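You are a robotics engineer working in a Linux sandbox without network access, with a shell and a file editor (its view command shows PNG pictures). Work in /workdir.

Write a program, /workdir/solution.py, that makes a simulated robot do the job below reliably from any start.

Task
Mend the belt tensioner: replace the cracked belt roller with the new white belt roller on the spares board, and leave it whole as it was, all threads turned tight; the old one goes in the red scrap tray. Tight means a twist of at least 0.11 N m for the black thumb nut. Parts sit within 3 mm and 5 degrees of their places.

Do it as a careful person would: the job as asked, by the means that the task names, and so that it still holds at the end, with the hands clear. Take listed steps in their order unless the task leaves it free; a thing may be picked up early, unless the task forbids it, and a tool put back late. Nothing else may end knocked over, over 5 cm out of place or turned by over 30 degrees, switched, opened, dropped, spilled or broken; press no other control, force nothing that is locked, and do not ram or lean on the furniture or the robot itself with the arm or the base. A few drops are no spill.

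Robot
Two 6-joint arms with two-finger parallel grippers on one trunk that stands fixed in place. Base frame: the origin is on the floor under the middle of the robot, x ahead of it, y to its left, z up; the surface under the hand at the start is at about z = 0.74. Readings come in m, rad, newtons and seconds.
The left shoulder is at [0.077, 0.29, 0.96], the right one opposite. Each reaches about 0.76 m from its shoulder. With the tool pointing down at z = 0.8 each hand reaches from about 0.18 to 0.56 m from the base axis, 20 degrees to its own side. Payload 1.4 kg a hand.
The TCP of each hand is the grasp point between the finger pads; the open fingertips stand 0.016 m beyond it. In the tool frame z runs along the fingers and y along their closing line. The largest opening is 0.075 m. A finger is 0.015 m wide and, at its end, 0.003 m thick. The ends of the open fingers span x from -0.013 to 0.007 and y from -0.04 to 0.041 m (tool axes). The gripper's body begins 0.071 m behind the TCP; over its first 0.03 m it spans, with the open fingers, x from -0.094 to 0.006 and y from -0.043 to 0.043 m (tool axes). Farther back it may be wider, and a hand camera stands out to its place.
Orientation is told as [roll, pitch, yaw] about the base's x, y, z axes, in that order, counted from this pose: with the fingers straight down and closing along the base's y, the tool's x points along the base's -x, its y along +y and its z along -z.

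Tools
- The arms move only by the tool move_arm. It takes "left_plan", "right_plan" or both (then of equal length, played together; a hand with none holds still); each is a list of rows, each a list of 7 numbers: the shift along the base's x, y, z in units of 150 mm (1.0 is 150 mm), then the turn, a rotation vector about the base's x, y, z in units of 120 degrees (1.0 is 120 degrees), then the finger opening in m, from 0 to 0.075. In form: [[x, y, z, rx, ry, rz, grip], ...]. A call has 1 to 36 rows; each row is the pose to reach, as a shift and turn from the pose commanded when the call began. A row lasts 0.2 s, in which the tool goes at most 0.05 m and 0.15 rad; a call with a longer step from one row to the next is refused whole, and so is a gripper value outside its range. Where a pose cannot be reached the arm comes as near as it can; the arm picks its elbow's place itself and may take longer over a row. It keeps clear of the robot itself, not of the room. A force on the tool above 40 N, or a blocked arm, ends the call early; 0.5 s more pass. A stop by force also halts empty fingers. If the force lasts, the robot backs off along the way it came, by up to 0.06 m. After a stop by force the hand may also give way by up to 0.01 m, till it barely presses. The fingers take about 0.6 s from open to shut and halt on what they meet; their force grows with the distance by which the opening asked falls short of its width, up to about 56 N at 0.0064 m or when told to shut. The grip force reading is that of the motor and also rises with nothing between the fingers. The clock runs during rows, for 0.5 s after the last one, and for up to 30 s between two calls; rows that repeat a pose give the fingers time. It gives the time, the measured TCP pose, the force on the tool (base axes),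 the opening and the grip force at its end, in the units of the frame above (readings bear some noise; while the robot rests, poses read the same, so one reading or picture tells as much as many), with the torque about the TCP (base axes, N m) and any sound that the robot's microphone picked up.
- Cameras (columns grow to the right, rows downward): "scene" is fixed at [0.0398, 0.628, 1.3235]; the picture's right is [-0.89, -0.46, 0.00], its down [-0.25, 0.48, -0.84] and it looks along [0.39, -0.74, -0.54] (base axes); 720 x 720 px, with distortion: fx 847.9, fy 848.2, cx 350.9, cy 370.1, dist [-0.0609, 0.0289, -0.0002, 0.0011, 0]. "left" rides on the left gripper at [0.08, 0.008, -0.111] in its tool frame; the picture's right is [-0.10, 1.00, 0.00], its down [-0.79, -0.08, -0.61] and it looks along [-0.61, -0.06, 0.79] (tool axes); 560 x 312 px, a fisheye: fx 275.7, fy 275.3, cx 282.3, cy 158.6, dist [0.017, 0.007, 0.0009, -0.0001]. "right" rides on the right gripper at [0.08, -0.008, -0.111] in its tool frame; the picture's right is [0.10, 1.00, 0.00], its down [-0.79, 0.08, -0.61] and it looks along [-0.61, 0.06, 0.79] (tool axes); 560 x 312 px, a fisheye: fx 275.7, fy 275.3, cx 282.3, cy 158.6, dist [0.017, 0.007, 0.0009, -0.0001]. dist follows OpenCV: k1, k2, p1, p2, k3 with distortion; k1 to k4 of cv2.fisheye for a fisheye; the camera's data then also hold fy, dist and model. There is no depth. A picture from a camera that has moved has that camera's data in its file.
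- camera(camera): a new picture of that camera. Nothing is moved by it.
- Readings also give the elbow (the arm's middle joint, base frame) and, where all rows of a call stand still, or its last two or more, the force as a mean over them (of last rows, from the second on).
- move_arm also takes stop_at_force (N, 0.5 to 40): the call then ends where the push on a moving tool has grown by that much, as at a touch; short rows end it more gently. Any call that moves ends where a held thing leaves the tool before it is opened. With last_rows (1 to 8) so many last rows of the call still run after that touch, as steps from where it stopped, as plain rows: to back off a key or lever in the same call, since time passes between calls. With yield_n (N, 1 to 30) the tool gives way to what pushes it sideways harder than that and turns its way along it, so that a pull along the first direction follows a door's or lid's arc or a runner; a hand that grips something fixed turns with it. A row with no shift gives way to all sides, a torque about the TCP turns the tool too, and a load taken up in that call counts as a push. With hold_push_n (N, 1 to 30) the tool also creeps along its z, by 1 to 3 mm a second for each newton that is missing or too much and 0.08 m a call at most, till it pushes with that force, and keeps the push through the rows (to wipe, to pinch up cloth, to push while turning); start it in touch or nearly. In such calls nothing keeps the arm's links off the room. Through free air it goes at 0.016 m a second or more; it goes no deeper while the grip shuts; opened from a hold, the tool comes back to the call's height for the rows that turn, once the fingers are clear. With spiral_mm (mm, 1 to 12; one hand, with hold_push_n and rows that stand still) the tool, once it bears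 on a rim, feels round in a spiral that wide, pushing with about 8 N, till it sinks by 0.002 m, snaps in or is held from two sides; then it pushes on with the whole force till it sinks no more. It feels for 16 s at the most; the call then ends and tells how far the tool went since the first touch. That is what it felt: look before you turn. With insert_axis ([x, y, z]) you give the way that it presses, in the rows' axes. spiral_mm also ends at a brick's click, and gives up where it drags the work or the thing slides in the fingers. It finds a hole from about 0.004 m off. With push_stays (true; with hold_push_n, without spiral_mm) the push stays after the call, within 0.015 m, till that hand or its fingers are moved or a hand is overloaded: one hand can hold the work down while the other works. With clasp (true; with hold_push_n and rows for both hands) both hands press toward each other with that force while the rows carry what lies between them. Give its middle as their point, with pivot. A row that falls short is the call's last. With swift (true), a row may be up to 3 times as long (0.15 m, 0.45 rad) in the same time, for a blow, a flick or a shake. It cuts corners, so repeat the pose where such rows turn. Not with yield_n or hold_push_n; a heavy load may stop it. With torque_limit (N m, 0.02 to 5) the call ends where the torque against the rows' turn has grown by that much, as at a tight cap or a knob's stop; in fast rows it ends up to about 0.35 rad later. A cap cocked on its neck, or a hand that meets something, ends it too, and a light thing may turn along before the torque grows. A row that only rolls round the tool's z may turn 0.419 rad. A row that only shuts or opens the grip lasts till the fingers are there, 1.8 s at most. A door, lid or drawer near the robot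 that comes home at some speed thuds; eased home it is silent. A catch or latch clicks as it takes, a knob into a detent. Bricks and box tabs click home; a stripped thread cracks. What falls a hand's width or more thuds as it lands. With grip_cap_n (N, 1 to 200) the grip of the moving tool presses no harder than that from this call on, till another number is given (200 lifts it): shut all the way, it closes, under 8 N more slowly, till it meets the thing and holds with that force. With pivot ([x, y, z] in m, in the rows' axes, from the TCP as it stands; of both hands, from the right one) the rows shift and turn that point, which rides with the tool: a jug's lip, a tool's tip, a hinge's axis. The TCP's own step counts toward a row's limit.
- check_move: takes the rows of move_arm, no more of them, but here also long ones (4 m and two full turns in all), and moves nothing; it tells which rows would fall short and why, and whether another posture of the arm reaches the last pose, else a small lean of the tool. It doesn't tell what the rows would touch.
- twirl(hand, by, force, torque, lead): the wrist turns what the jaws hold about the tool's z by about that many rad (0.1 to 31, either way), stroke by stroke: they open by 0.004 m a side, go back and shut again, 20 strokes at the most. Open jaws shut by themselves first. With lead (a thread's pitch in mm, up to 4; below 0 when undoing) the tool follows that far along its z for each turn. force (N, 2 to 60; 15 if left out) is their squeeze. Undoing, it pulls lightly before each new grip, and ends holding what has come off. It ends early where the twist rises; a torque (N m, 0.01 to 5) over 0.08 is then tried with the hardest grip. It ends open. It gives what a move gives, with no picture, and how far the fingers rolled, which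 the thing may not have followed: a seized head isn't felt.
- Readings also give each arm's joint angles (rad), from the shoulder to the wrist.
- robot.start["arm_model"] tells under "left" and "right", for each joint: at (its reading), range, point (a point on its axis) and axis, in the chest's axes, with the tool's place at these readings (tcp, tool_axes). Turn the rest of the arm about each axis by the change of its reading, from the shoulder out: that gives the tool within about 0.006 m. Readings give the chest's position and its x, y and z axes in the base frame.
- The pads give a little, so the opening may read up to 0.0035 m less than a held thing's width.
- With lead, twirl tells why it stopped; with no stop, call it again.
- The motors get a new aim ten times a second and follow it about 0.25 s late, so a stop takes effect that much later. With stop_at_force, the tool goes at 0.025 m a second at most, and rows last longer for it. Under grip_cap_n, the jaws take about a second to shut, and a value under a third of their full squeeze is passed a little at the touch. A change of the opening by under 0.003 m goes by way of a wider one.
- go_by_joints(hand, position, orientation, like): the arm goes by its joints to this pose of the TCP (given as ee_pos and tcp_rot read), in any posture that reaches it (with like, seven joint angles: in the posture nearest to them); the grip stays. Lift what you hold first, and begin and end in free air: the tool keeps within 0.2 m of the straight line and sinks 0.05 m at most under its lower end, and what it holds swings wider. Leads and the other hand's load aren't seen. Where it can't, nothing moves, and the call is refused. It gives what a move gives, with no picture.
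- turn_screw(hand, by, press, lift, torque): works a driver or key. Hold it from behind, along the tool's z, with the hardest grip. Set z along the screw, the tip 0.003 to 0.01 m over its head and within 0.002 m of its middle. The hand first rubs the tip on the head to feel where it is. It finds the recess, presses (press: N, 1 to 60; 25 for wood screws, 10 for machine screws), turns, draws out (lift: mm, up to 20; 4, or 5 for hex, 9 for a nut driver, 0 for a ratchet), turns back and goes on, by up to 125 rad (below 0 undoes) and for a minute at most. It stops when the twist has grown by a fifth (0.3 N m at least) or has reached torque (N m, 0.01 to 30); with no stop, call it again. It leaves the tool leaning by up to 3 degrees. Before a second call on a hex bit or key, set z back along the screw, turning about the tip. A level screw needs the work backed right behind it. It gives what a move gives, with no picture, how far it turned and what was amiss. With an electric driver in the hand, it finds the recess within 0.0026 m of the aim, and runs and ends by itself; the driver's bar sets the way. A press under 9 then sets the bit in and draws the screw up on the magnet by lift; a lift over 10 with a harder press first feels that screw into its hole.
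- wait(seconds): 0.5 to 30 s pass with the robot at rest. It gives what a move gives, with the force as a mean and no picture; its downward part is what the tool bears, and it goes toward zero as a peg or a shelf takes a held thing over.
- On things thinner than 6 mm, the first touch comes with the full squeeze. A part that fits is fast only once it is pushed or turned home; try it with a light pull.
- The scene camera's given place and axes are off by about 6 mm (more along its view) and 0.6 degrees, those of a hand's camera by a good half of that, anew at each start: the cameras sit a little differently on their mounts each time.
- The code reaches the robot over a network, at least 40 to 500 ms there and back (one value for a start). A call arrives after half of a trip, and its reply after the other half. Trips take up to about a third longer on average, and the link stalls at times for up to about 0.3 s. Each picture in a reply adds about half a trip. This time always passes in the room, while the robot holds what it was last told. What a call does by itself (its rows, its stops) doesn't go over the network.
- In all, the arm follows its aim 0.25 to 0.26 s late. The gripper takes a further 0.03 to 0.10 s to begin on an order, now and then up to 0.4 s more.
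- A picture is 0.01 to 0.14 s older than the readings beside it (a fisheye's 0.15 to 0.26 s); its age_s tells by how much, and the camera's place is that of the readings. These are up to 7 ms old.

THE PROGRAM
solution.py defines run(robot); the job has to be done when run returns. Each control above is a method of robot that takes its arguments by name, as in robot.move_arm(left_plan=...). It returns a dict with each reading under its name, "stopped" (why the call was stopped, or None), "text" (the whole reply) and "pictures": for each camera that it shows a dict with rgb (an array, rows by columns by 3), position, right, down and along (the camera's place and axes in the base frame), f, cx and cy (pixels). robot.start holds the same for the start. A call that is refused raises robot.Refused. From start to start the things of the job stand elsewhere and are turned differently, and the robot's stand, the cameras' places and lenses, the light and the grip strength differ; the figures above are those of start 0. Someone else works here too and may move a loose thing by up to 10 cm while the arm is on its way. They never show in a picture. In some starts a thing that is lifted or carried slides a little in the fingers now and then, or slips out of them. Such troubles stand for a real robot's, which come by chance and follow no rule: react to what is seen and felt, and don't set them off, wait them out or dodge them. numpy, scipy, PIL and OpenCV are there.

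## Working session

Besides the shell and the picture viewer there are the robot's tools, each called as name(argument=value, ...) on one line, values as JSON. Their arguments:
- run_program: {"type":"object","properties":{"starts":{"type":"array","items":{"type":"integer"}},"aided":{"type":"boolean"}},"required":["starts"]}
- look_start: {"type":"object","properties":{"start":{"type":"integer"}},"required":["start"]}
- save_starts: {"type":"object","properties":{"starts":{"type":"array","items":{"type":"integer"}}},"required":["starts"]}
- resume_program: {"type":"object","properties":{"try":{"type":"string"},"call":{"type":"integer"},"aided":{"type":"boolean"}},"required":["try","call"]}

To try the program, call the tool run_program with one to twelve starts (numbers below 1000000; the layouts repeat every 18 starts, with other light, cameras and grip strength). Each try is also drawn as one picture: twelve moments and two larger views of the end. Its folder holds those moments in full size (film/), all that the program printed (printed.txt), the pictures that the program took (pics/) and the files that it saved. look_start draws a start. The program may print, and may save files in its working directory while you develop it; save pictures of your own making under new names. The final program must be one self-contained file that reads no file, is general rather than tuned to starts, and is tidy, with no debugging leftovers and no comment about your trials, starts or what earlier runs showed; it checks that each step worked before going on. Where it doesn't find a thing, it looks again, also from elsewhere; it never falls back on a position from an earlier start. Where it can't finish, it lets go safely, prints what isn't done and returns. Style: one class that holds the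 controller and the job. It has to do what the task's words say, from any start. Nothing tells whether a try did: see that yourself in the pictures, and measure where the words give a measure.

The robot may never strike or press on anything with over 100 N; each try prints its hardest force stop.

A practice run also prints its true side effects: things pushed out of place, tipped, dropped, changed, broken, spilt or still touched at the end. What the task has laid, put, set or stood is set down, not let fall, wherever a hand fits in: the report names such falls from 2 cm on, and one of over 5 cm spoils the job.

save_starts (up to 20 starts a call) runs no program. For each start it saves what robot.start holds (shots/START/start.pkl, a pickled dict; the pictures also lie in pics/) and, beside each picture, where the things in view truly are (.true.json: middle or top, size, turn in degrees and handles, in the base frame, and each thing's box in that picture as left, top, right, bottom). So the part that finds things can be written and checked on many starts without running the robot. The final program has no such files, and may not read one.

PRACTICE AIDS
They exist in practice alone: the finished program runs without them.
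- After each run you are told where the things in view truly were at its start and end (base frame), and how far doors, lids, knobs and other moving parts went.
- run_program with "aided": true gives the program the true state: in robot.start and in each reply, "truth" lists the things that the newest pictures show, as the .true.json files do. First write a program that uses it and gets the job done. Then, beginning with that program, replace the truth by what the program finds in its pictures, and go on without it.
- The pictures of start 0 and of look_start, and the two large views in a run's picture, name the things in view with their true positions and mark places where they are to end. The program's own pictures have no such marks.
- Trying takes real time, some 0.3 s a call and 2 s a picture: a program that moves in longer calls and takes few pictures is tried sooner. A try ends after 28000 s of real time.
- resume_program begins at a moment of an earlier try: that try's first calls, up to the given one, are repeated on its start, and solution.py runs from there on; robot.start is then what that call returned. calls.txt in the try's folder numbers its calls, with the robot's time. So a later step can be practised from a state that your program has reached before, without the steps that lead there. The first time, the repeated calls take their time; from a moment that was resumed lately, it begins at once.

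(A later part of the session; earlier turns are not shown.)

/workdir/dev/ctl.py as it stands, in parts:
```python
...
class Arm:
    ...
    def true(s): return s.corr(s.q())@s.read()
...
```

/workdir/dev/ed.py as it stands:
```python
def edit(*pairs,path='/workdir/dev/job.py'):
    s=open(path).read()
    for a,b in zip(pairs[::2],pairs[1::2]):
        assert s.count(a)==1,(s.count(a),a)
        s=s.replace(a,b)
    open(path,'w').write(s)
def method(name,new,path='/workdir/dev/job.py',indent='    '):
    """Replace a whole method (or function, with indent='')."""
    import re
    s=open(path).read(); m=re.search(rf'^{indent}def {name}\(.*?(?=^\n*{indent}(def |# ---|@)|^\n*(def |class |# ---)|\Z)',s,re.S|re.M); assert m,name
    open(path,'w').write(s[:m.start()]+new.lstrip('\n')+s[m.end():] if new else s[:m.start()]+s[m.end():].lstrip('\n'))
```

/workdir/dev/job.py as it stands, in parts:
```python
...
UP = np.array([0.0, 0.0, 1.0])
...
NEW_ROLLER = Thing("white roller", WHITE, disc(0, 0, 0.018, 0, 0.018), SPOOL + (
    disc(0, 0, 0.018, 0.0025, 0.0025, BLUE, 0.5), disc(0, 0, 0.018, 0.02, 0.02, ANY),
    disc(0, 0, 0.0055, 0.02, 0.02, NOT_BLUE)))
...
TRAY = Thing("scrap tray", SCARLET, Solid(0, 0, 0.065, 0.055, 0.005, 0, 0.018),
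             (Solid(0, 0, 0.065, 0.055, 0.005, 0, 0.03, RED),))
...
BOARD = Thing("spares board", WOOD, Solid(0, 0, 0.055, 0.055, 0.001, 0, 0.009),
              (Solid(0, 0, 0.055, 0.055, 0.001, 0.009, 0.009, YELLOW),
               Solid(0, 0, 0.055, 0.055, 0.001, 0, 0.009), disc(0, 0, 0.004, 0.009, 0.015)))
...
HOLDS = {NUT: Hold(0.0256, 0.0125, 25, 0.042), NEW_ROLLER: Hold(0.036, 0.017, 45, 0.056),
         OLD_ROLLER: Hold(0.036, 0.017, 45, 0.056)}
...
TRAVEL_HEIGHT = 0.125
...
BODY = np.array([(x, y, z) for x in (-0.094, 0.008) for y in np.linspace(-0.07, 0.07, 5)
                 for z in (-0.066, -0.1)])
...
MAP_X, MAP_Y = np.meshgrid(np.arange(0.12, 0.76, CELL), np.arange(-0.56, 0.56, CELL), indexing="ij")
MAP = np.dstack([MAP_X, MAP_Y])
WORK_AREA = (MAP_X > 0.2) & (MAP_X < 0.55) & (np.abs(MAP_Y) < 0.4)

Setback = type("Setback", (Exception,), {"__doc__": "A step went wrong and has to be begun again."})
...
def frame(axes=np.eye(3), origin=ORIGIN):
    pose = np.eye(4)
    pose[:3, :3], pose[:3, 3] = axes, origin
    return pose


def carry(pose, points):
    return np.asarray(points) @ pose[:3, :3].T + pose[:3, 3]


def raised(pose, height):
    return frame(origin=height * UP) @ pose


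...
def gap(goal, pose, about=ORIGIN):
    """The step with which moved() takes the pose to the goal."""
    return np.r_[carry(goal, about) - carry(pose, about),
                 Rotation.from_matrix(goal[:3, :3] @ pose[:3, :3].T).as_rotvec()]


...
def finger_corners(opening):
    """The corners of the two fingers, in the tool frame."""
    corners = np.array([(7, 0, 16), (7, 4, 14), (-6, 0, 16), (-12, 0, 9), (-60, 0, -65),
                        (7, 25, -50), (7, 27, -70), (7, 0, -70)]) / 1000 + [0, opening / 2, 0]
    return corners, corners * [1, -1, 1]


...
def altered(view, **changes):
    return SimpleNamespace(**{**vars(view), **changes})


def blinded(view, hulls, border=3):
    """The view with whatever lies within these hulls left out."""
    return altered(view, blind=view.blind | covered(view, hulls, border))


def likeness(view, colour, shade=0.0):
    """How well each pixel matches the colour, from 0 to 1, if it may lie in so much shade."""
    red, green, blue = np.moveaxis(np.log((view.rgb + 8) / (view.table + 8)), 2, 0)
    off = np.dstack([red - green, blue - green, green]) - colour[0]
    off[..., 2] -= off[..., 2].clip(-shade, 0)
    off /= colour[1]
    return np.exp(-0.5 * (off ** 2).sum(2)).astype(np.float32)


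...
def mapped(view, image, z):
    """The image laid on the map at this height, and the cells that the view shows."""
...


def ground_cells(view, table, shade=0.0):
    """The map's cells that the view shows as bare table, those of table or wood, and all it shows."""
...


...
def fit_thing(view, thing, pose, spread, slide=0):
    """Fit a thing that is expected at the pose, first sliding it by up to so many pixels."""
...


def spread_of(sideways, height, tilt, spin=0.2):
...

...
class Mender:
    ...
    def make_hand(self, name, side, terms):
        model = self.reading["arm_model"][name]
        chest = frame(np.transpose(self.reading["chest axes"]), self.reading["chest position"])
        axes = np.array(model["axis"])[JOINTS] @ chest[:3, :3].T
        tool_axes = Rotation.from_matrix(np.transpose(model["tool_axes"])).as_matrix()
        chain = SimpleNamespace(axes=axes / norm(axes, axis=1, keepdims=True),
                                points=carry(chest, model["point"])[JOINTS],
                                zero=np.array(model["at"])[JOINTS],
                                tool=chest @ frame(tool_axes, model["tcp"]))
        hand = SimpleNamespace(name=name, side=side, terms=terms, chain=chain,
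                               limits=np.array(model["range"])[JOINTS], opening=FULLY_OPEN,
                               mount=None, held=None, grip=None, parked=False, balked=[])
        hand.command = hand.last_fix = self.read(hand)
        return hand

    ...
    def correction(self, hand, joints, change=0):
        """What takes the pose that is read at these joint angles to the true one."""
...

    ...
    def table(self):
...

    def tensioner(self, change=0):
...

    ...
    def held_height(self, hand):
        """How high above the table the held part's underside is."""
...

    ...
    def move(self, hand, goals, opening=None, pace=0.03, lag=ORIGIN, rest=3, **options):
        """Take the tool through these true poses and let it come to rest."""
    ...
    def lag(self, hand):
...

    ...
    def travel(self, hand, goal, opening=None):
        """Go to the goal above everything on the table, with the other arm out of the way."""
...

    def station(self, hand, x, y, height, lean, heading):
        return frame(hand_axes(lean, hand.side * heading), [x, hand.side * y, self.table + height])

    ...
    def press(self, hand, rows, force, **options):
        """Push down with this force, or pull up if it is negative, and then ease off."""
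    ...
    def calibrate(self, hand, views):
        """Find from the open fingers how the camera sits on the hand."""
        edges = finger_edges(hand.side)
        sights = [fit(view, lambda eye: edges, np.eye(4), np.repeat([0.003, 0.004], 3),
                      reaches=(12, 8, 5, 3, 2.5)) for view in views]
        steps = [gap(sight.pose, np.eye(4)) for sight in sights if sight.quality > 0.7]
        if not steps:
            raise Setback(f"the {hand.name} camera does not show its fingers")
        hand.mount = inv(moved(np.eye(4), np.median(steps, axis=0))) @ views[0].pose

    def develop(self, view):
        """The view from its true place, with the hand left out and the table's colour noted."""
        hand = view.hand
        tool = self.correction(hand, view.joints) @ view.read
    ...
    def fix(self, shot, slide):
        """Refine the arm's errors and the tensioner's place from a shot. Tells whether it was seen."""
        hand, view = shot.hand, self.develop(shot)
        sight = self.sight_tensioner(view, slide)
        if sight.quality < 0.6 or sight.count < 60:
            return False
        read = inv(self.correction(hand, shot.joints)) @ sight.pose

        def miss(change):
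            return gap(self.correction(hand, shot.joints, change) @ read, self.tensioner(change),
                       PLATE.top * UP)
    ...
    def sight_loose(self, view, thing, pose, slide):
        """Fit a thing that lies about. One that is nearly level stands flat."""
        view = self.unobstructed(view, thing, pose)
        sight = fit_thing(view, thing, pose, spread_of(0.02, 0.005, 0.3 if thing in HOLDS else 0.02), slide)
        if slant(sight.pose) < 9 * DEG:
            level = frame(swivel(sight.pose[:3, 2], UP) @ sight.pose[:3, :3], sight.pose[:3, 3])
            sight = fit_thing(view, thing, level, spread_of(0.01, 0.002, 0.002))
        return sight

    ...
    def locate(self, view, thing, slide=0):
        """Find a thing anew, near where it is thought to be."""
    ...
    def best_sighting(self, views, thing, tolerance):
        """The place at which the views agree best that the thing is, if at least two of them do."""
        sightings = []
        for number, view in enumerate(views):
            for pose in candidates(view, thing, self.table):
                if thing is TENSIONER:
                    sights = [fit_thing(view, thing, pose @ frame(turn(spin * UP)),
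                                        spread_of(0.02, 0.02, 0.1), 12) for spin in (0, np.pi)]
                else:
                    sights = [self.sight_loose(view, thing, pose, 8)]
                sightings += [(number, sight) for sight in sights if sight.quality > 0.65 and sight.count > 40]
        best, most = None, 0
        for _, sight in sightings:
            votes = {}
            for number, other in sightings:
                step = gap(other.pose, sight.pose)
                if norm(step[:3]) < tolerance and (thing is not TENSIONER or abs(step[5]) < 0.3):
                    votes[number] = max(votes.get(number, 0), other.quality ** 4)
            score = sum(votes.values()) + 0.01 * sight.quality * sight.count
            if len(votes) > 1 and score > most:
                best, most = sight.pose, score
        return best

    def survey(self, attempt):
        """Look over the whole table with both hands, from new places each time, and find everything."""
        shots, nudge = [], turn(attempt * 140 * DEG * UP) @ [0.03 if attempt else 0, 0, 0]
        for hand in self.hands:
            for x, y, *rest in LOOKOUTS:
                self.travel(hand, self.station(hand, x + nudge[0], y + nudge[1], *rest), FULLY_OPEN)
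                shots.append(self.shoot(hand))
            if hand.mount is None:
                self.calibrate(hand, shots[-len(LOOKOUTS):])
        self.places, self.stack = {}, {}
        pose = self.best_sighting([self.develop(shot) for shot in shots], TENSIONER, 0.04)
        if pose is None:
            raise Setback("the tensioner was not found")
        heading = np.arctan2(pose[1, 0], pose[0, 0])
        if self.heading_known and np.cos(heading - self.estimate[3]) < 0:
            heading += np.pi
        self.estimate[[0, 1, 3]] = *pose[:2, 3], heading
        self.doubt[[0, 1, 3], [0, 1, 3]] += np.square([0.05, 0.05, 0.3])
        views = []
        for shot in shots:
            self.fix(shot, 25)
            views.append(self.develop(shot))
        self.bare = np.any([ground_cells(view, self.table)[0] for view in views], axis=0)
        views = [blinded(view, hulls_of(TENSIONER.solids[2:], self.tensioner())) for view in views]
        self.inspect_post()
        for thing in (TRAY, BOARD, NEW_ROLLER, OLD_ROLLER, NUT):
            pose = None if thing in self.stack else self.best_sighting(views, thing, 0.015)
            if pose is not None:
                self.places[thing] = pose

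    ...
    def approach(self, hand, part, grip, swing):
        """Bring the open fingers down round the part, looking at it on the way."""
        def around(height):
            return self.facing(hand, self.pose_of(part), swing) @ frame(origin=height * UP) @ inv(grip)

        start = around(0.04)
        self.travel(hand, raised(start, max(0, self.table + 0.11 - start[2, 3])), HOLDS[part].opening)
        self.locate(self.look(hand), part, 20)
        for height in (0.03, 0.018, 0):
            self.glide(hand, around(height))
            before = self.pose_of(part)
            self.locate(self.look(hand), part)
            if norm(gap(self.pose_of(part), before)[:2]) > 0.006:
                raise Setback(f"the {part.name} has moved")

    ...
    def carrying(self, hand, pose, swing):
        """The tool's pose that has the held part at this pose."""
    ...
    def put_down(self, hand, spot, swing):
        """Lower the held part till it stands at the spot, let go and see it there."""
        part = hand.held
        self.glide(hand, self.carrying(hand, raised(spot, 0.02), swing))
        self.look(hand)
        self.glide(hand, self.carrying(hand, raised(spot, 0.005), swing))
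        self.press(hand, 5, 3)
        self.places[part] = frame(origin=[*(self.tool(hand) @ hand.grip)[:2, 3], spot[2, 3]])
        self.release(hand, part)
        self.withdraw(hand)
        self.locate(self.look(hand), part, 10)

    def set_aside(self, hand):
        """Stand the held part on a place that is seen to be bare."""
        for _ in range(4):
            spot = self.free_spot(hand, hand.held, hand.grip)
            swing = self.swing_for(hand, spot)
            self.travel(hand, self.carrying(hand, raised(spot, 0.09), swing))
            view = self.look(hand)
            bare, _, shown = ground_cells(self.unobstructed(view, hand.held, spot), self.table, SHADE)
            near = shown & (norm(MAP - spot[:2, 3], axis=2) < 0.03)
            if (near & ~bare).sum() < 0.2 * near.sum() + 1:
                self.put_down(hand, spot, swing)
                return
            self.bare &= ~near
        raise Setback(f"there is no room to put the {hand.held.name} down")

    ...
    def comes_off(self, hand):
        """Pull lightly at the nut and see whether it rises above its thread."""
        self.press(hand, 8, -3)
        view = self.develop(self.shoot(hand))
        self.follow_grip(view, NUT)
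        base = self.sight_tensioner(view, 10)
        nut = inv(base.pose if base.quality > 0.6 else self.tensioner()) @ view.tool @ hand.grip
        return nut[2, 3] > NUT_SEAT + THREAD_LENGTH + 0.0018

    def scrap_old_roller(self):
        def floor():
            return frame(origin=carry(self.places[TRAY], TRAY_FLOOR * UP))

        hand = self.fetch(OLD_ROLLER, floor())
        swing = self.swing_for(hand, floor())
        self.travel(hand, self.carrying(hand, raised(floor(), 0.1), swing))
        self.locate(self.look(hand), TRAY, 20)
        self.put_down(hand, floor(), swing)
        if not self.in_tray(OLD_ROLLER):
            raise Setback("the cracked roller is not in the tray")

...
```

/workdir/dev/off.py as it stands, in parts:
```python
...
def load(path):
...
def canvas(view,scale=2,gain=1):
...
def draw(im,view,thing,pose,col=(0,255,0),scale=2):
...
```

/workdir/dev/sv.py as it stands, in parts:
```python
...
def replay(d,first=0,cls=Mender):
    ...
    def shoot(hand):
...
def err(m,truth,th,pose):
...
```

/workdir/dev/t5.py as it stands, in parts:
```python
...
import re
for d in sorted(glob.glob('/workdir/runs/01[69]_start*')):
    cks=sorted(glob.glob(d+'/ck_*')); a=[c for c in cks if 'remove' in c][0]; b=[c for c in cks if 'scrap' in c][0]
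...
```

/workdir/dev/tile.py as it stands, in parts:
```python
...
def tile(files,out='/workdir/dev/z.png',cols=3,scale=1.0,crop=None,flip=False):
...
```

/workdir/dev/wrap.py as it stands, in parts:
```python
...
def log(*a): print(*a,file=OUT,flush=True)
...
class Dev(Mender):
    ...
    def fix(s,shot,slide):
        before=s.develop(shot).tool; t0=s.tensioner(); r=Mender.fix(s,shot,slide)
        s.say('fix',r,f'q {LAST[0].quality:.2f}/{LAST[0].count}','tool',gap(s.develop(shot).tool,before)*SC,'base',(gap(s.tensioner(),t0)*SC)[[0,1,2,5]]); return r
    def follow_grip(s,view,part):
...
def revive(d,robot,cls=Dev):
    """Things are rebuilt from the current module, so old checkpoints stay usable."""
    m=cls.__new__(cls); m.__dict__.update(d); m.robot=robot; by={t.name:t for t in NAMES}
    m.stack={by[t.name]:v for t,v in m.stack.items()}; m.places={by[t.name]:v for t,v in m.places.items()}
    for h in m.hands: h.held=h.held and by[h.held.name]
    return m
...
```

```bash
cd /workdir/dev && python3 - <<'E'
from ed import *
edit('WORK_AREA = (MAP_X > 0.2) & (MAP_X < 0.55) & (np.abs(MAP_Y) < 0.4)','WORK_AREA = (MAP_X > 0.28) & (MAP_X < 0.55) & (np.abs(MAP_Y) < 0.3)',
'mount=None, held=None,','mount=None, tint=None, held=None,',
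'''def likeness(view, colour, shade=0.0):''','''def tints(rgb):
    """Colours without their brightness: log(r / g) and log(b / g)."""
    return np.log((rgb[..., ::2] + 8) / (rgb[..., 1:2] + 8))


def likeness(view, colour, shade=0.0):''',
'''    red, green, blue = np.moveaxis(np.log((view.rgb + 8) / (view.table + 8)), 2, 0)
    off = np.dstack([red - green, blue - green, green]) - colour[0]
''','''    brightness = np.log((view.rgb[..., 1] + 8) / (view.table[1] + 8))
    off = np.dstack([tints(view.rgb) - tints(view.table), brightness]) - colour[0]
''',
'''        """Find from the open fingers how the camera sits on the hand."""''','''        """Find from the open fingers how the camera sits on the hand, and how it tints the table."""''',
'''@ views[0].pose

''','''@ views[0].pose
        maps = [mapped(view, view.rgb, self.table) for view in map(self.placed, views)]
        hand.tint = np.median(np.vstack([tints(rgb[shown & WORK_AREA]) for rgb, shown in maps]), axis=0)

''')
method('develop','''
    def placed(self, shot):
        """The shot as a view from its true place, with the hand left out."""
        tool = self.correction(shot.hand, shot.joints) @ shot.read
        view = altered(shot, pose=tool @ shot.hand.mount, tool=tool)
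        return blinded(view, [carry(tool, points) for points in (*finger_corners(view.opening), BODY)])

    def develop(self, shot):
        """The placed view, with a note of the colour that the table has in it."""
        view = self.placed(shot)
        rgb, shown = mapped(view, view.rgb, self.table)
        off = norm(tints(rgb[shown]) - shot.hand.tint, axis=1)
        return altered(view, table=np.median(rgb[shown][off < off.min() + 0.05], axis=0))
''')
edit('''        views = []
        for shot in shots:
            self.fix(shot, 25)
            views.append(self.develop(shot))
        self.bare = np.any([ground_cells(view, self.table)[0] for view in views], axis=0)
''','''        views = [self.fixed_view(shot, 25) for shot in shots]
        views = [view if view.fixed else self.fixed_view(shot, 25) for view, shot in zip(views, shots)]
        bare, _, shown = np.sum([ground_cells(view, self.table) for view in views], axis=0)
        self.bare = bare > 0.4 * shown
''',
'''        return altered(view, pose=tool @ shot.hand.mount, tool=tool)''' if 0 else '''        view = altered(shot, pose=tool @ shot.hand.mount, tool=tool)''','''        view = altered(shot, pose=tool @ shot.hand.mount, tool=tool, fixed=False)''')
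method('look','''
    def fixed_view(self, shot, slide):
        fixed = self.fix(shot, slide)
        return altered(self.develop(shot), fixed=fixed)

    def look(self, hand):
        """A new view, after following the held part and the tensioner in it."""
        shot = self.shoot(hand)
        if hand.held:
            self.follow_grip(self.placed(shot), hand.held)
        return self.fixed_view(shot, 10)
''')
edit('hand, view = shot.hand, self.develop(shot)','hand, view = shot.hand, self.placed(shot)',
'view = self.develop(self.shoot(hand))','view = self.placed(self.shoot(hand))')
edit('''            score = sum(votes.values()) + 0.01 * sight.quality * sight.count
''','''            view = views[seen_in]
            score = sum(votes.values()) + sight.quality + view.fixed - norm(gap(view.pose, sight.pose)[:3])
''','''        best, most = None, 0
        for _, sight in sightings:''','''        best, most = None, 0
        for seen_in, sight in sightings:''',
'self.best_sighting(views, thing, 0.015)','self.best_sighting(views, thing, 0.03)')
edit('''        sight = fit_thing(view, thing, pose, spread_of(0.02, 0.005, 0.3 if thing in HOLDS else 0.02), slide)
''','''        spread = spread_of(0.02, 0.005, 0.3) if thing in HOLDS else spread_of(0.02, 0.001, 0.02)
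        sight = fit_thing(view, thing, pose, spread, slide)
''')
edit("    for h in m.hands: h.held=h.held and by[h.held.name]","    for h in m.hands: h.held=h.held and by[h.held.name]; h.__dict__.setdefault('tint',np.array([-.13,.07]))",
"before=s.develop(shot).tool;","before=s.placed(shot).tool;","gap(s.develop(shot).tool,before)","gap(s.placed(shot).tool,before)",path='wrap.py')
E
cat > t6.py <<'E'
from sv import *
ims=[]
for d in sorted(glob.glob('/workdir/runs/01[69]_start*'))[int(sys.argv[1])::2]:
    m,truth=replay(d); t=time.time(); m.survey(0)
    print(d.split('/')[-1][2:],[h.tint*100 for h in m.hands],*[err(m,truth,th,m.places[th]) if th in m.places else None for th in (TRAY,BOARD,NEW_ROLLER)],[t.name for t in m.stack],len(m.places),round(time.time()-t),flush=True)
    im=np.repeat((m.bare[::-1,::-1]*255).astype(np.uint8)[...,None],3,2).copy(); cv2.putText(im,d.split('_start')[1],(5,25),0,.9,(0,0,255),2); ims.append(im)
pickle.dump(ims,open(f'/tmp/ims{sys.argv[1]}.pkl','wb'))
E
(python3 t6.py 0 > /tmp/o0 2>&1 & python3 t6.py 1 > /tmp/o1 2>&1; wait); cat /tmp/o0 /tmp/o1; python3 -c "
import pickle; from tile import tile
tile(pickle.load(open('/tmp/ims0.pkl','rb'))+pickle.load(open('/tmp/ims1.pkl','rb')),'z.png',6,0.5)"
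```

```text
6_start1 [array([-14.7,   7.7], dtype=float32), array([-11.6,   5.1], dtype=float32)] [3 3 0] [ 0 -2  3] [9 4 0] ['thumb nut', 'cracked roller'] 3 16
6_start11 [array([-13.4,  15.8], dtype=float32), array([-10.7,   9.5], dtype=float32)] [ 4  3 -1] [-3 -1  1] [3 4 0] ['thumb nut', 'cracked roller'] 3 16
6_start13 [array([-6.9,  4.3], dtype=float32), array([-5.,  1.], dtype=float32)] [ 8 15 -4] [1 3 5] [17 22  1] ['thumb nut', 'cracked roller'] 3 16
6_start3 [array([-10.1,   4.3], dtype=float32), array([0., 1.], dtype=float32)] [-1  4  0] [-9 -1  5] [1 4 2] ['thumb nut', 'cracked roller'] 3 16
6_start5 [array([-8.1,  3.6], dtype=float32), array([-9.7,  3.3], dtype=float32)] [ 4 -2 -3] [-8 -2  7] [ 5 -2 -8] ['thumb nut', 'cracked roller'] 3 14
6_start7 [array([-12.3,   6.3], dtype=float32), array([-13.2,   7.6], dtype=float32)] [ -7 -13  -2] [ 1 -1  1] [-20 -23  -8] ['thumb nut', 'cracked roller'] 3 14
9_start1021 [array([-10.9,   3.4], dtype=float32), array([-10.5,   6.3], dtype=float32)] [ 5 20  0] [19 18  4] [14 20  1] ['thumb nut', 'cracked roller'] 3 13
9_start16 [array([-11.4,   3.7], dtype=float32), array([-11.3,   1.8], dtype=float32)] [ 4  3 -5] [-3 -1  2] [2 3 2] ['thumb nut', 'cracked roller'] 3 13
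9_start2345 [array([-10.3,   4. ], dtype=float32), array([-12.2,   5.1], dtype=float32)] [ 4 -3 -3] [-6 -2  7] [ 4 -1 -7] ['thumb nut', 'cracked roller'] 3 12
9_start4810 [array([-9.4,  7.5], dtype=float32), array([-12.4,   8.3], dtype=float32)] [ 9  3 -7] [-4 -4  6] [ 0 -7  2] ['thumb nut', 'cracked roller'] 3 11
9_start5903 [array([-12.3,   5.1], dtype=float32), array([-12. ,   4.8], dtype=float32)] [-11  -5   0] [-1  1 -1] [11 -2 -8] ['thumb nut', 'cracked roller'] 3 13
9_start777777 [array([-5.5,  3.2], dtype=float32), array([-7.1,  4.7], dtype=float32)] [ 3 -4  0] [ 0 -1  2] [ 3 -1 -3] ['thumb nut', 'cracked roller'] 3 12
6_start10 [array([-9.8,  5.7], dtype=float32), array([-8.8,  4.7], dtype=float32)] [ 4 -3 -3] [-3 -1  0] [ 4 -4 -8] ['thumb nut', 'cracked roller'] 3 15
6_start12 [array([-7.8,  4.3], dtype=float32), array([-7.6,  1.8], dtype=float32)] [-2 -4 -3] [ 2 -1  2] [-3 -5  0] ['thumb nut', 'cracked roller'] 3 16
6_start2 [array([-17.7,  10.1], dtype=float32), array([-12.4,   6.3], dtype=float32)] [-2  3  4] [2 5 5] [ 0  4 -8] ['thumb nut', 'cracked roller'] 3 16
6_start4 [array([-17.5,  10.2], dtype=float32), array([-15.2,   9.3], dtype=float32)] [  7   2 -10] [-5 -4  4] [-3 -3  2] ['thumb nut', 'cracked roller'] 3 15
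6_start6 [array([-10.6,   3.2], dtype=float32), array([-9.7,  2. ], dtype=float32)] [ 1  5 -3] [-3 -2  4] [ 2 -2 -3] ['thumb nut', 'cracked roller'] 3 15
6_start9 [array([-11.6,  -0. ], dtype=float32), array([-11.5,   2.5], dtype=float32)] [4 6 1] [4 5 1] [ 2 -2  2] ['thumb nut', 'cracked roller'] 3 14
9_start14 [array([-6.8,  1.6], dtype=float32), array([-9.7,  4.2], dtype=float32)] [ 2 -1  0] [-6 -5  7] [-5 -3  1] ['thumb nut', 'cracked roller'] 3 12
9_start18333 [array([-8.6,  6.2], dtype=float32), array([-6.9,  2.9], dtype=float32)] [ 4 10  3] [0 0 3] [11  2 -1] ['thumb nut', 'cracked roller'] 3 14
9_start3577 [array([-13.6,   2.8], dtype=float32), array([-5.3, -1.2], dtype=float32)] [ 8 23  1] [1 4 5] [18 23  1] ['thumb nut', 'cracked roller'] 3 14
9_start52044 [array([-8.5,  1.4], dtype=float32), array([-9.2,  1.4], dtype=float32)] [ 2  6 -4] [-1 -2  3] [ 5 -3 -4] ['thumb nut', 'cracked roller'] 3 13
9_start7001 [array([-13.7,   7.6], dtype=float32), array([-10.4,   6.4], dtype=float32)] [3 1 2] [ 0  2 -1] [12  0 -7] ['thumb nut', 'cracked roller'] 3 13
9_start90210 [array([-11.3,   6.3], dtype=float32), array([-16.8,   8. ], dtype=float32)] [ 4 -8 -5] [ 1 -1  3] [-5 -4  1] ['thumb nut', 'cracked roller'] 3 12
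```

View /workdir/dev/z.png

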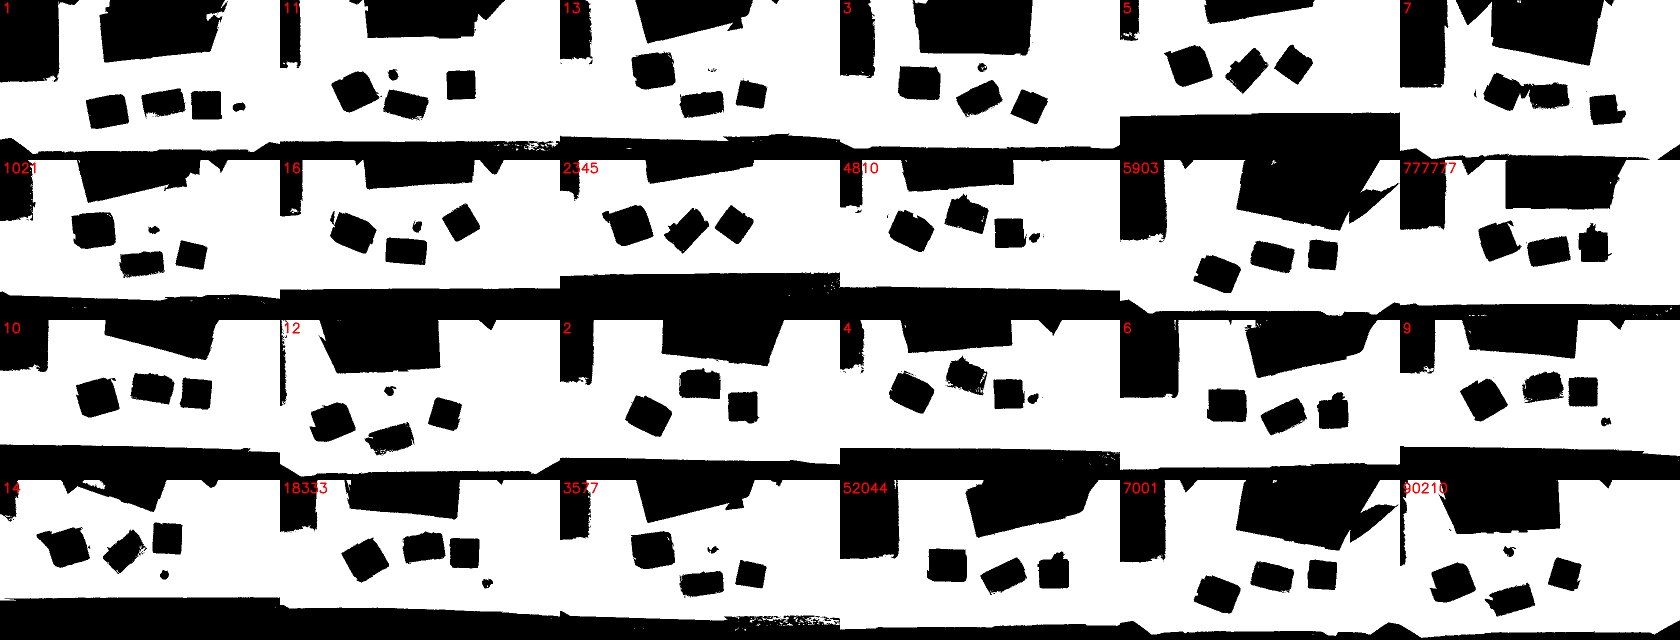

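```bash
cd /workdir/dev && cat > t7.py <<'E'
from sv import *
m,truth=replay('/workdir/runs/019_start1021'); ims=[]
def fx(shot,slide):
    r=Mender.fix(m,shot,slide); s=wrap.LAST[0]; v=m.develop(shot)
    print(shot.hand.name,r,round(s.quality,2),s.count,gap(s.pose,m.tensioner())*SC)
    if len(ims)<6: im=canvas(v,1); draw(im,v,TENSIONER,m.tensioner(),(0,255,0) if r else (0,0,255),1); ims.append(im)
    return r
m.fix=fx; m.survey(0); tile(ims,'z.png',3,1)
E
python3 t7.py
```

```text
left True 1.0 196 [-34.1   3.3 -12.8   0.3   5.2   0.6]
left True 1.0 203 [-3.5  1.1  6.3  0.   0.1  2.5]
left True 0.99 188 [ 1.3  3.3 -1.4  0.6  0.9  0.9]
left True 0.99 246 [1.6 3.3 4.2 0.4 0.3 0.7]
left True 1.0 268 [-0.8  4.8  2.1  0.5 -0.   0.2]
right True 1.0 165 [ 9.  22.6  4.6  2.7 -1.5 -0.9]
right True 0.99 248 [-2.7  2.7  1.2  0.1 -0.7 -0.3]
right True 0.99 175 [ 0.6  2.5 -1.3  0.4 -0.4  0.6]
right True 0.99 241 [ 3.2 -2.9  2.3  0.2 -0.4  0.3]
right True 1.0 235 [-1.7 -1.3  2.3 -0.1  0.  -0.4]
right True 0.99 134 [-2.8  2.1 -1.3  0.2  0.3 -0.1]
```

View /workdir/dev/z.png

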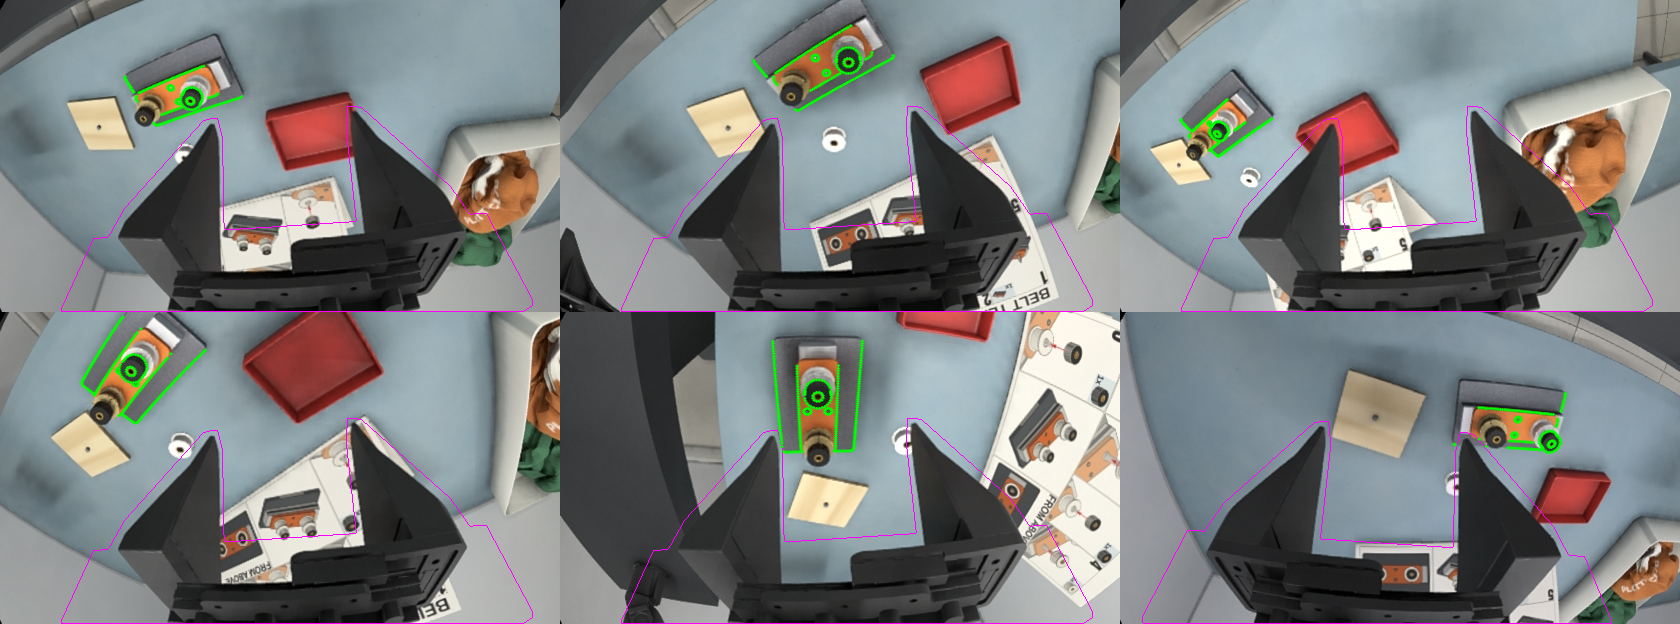

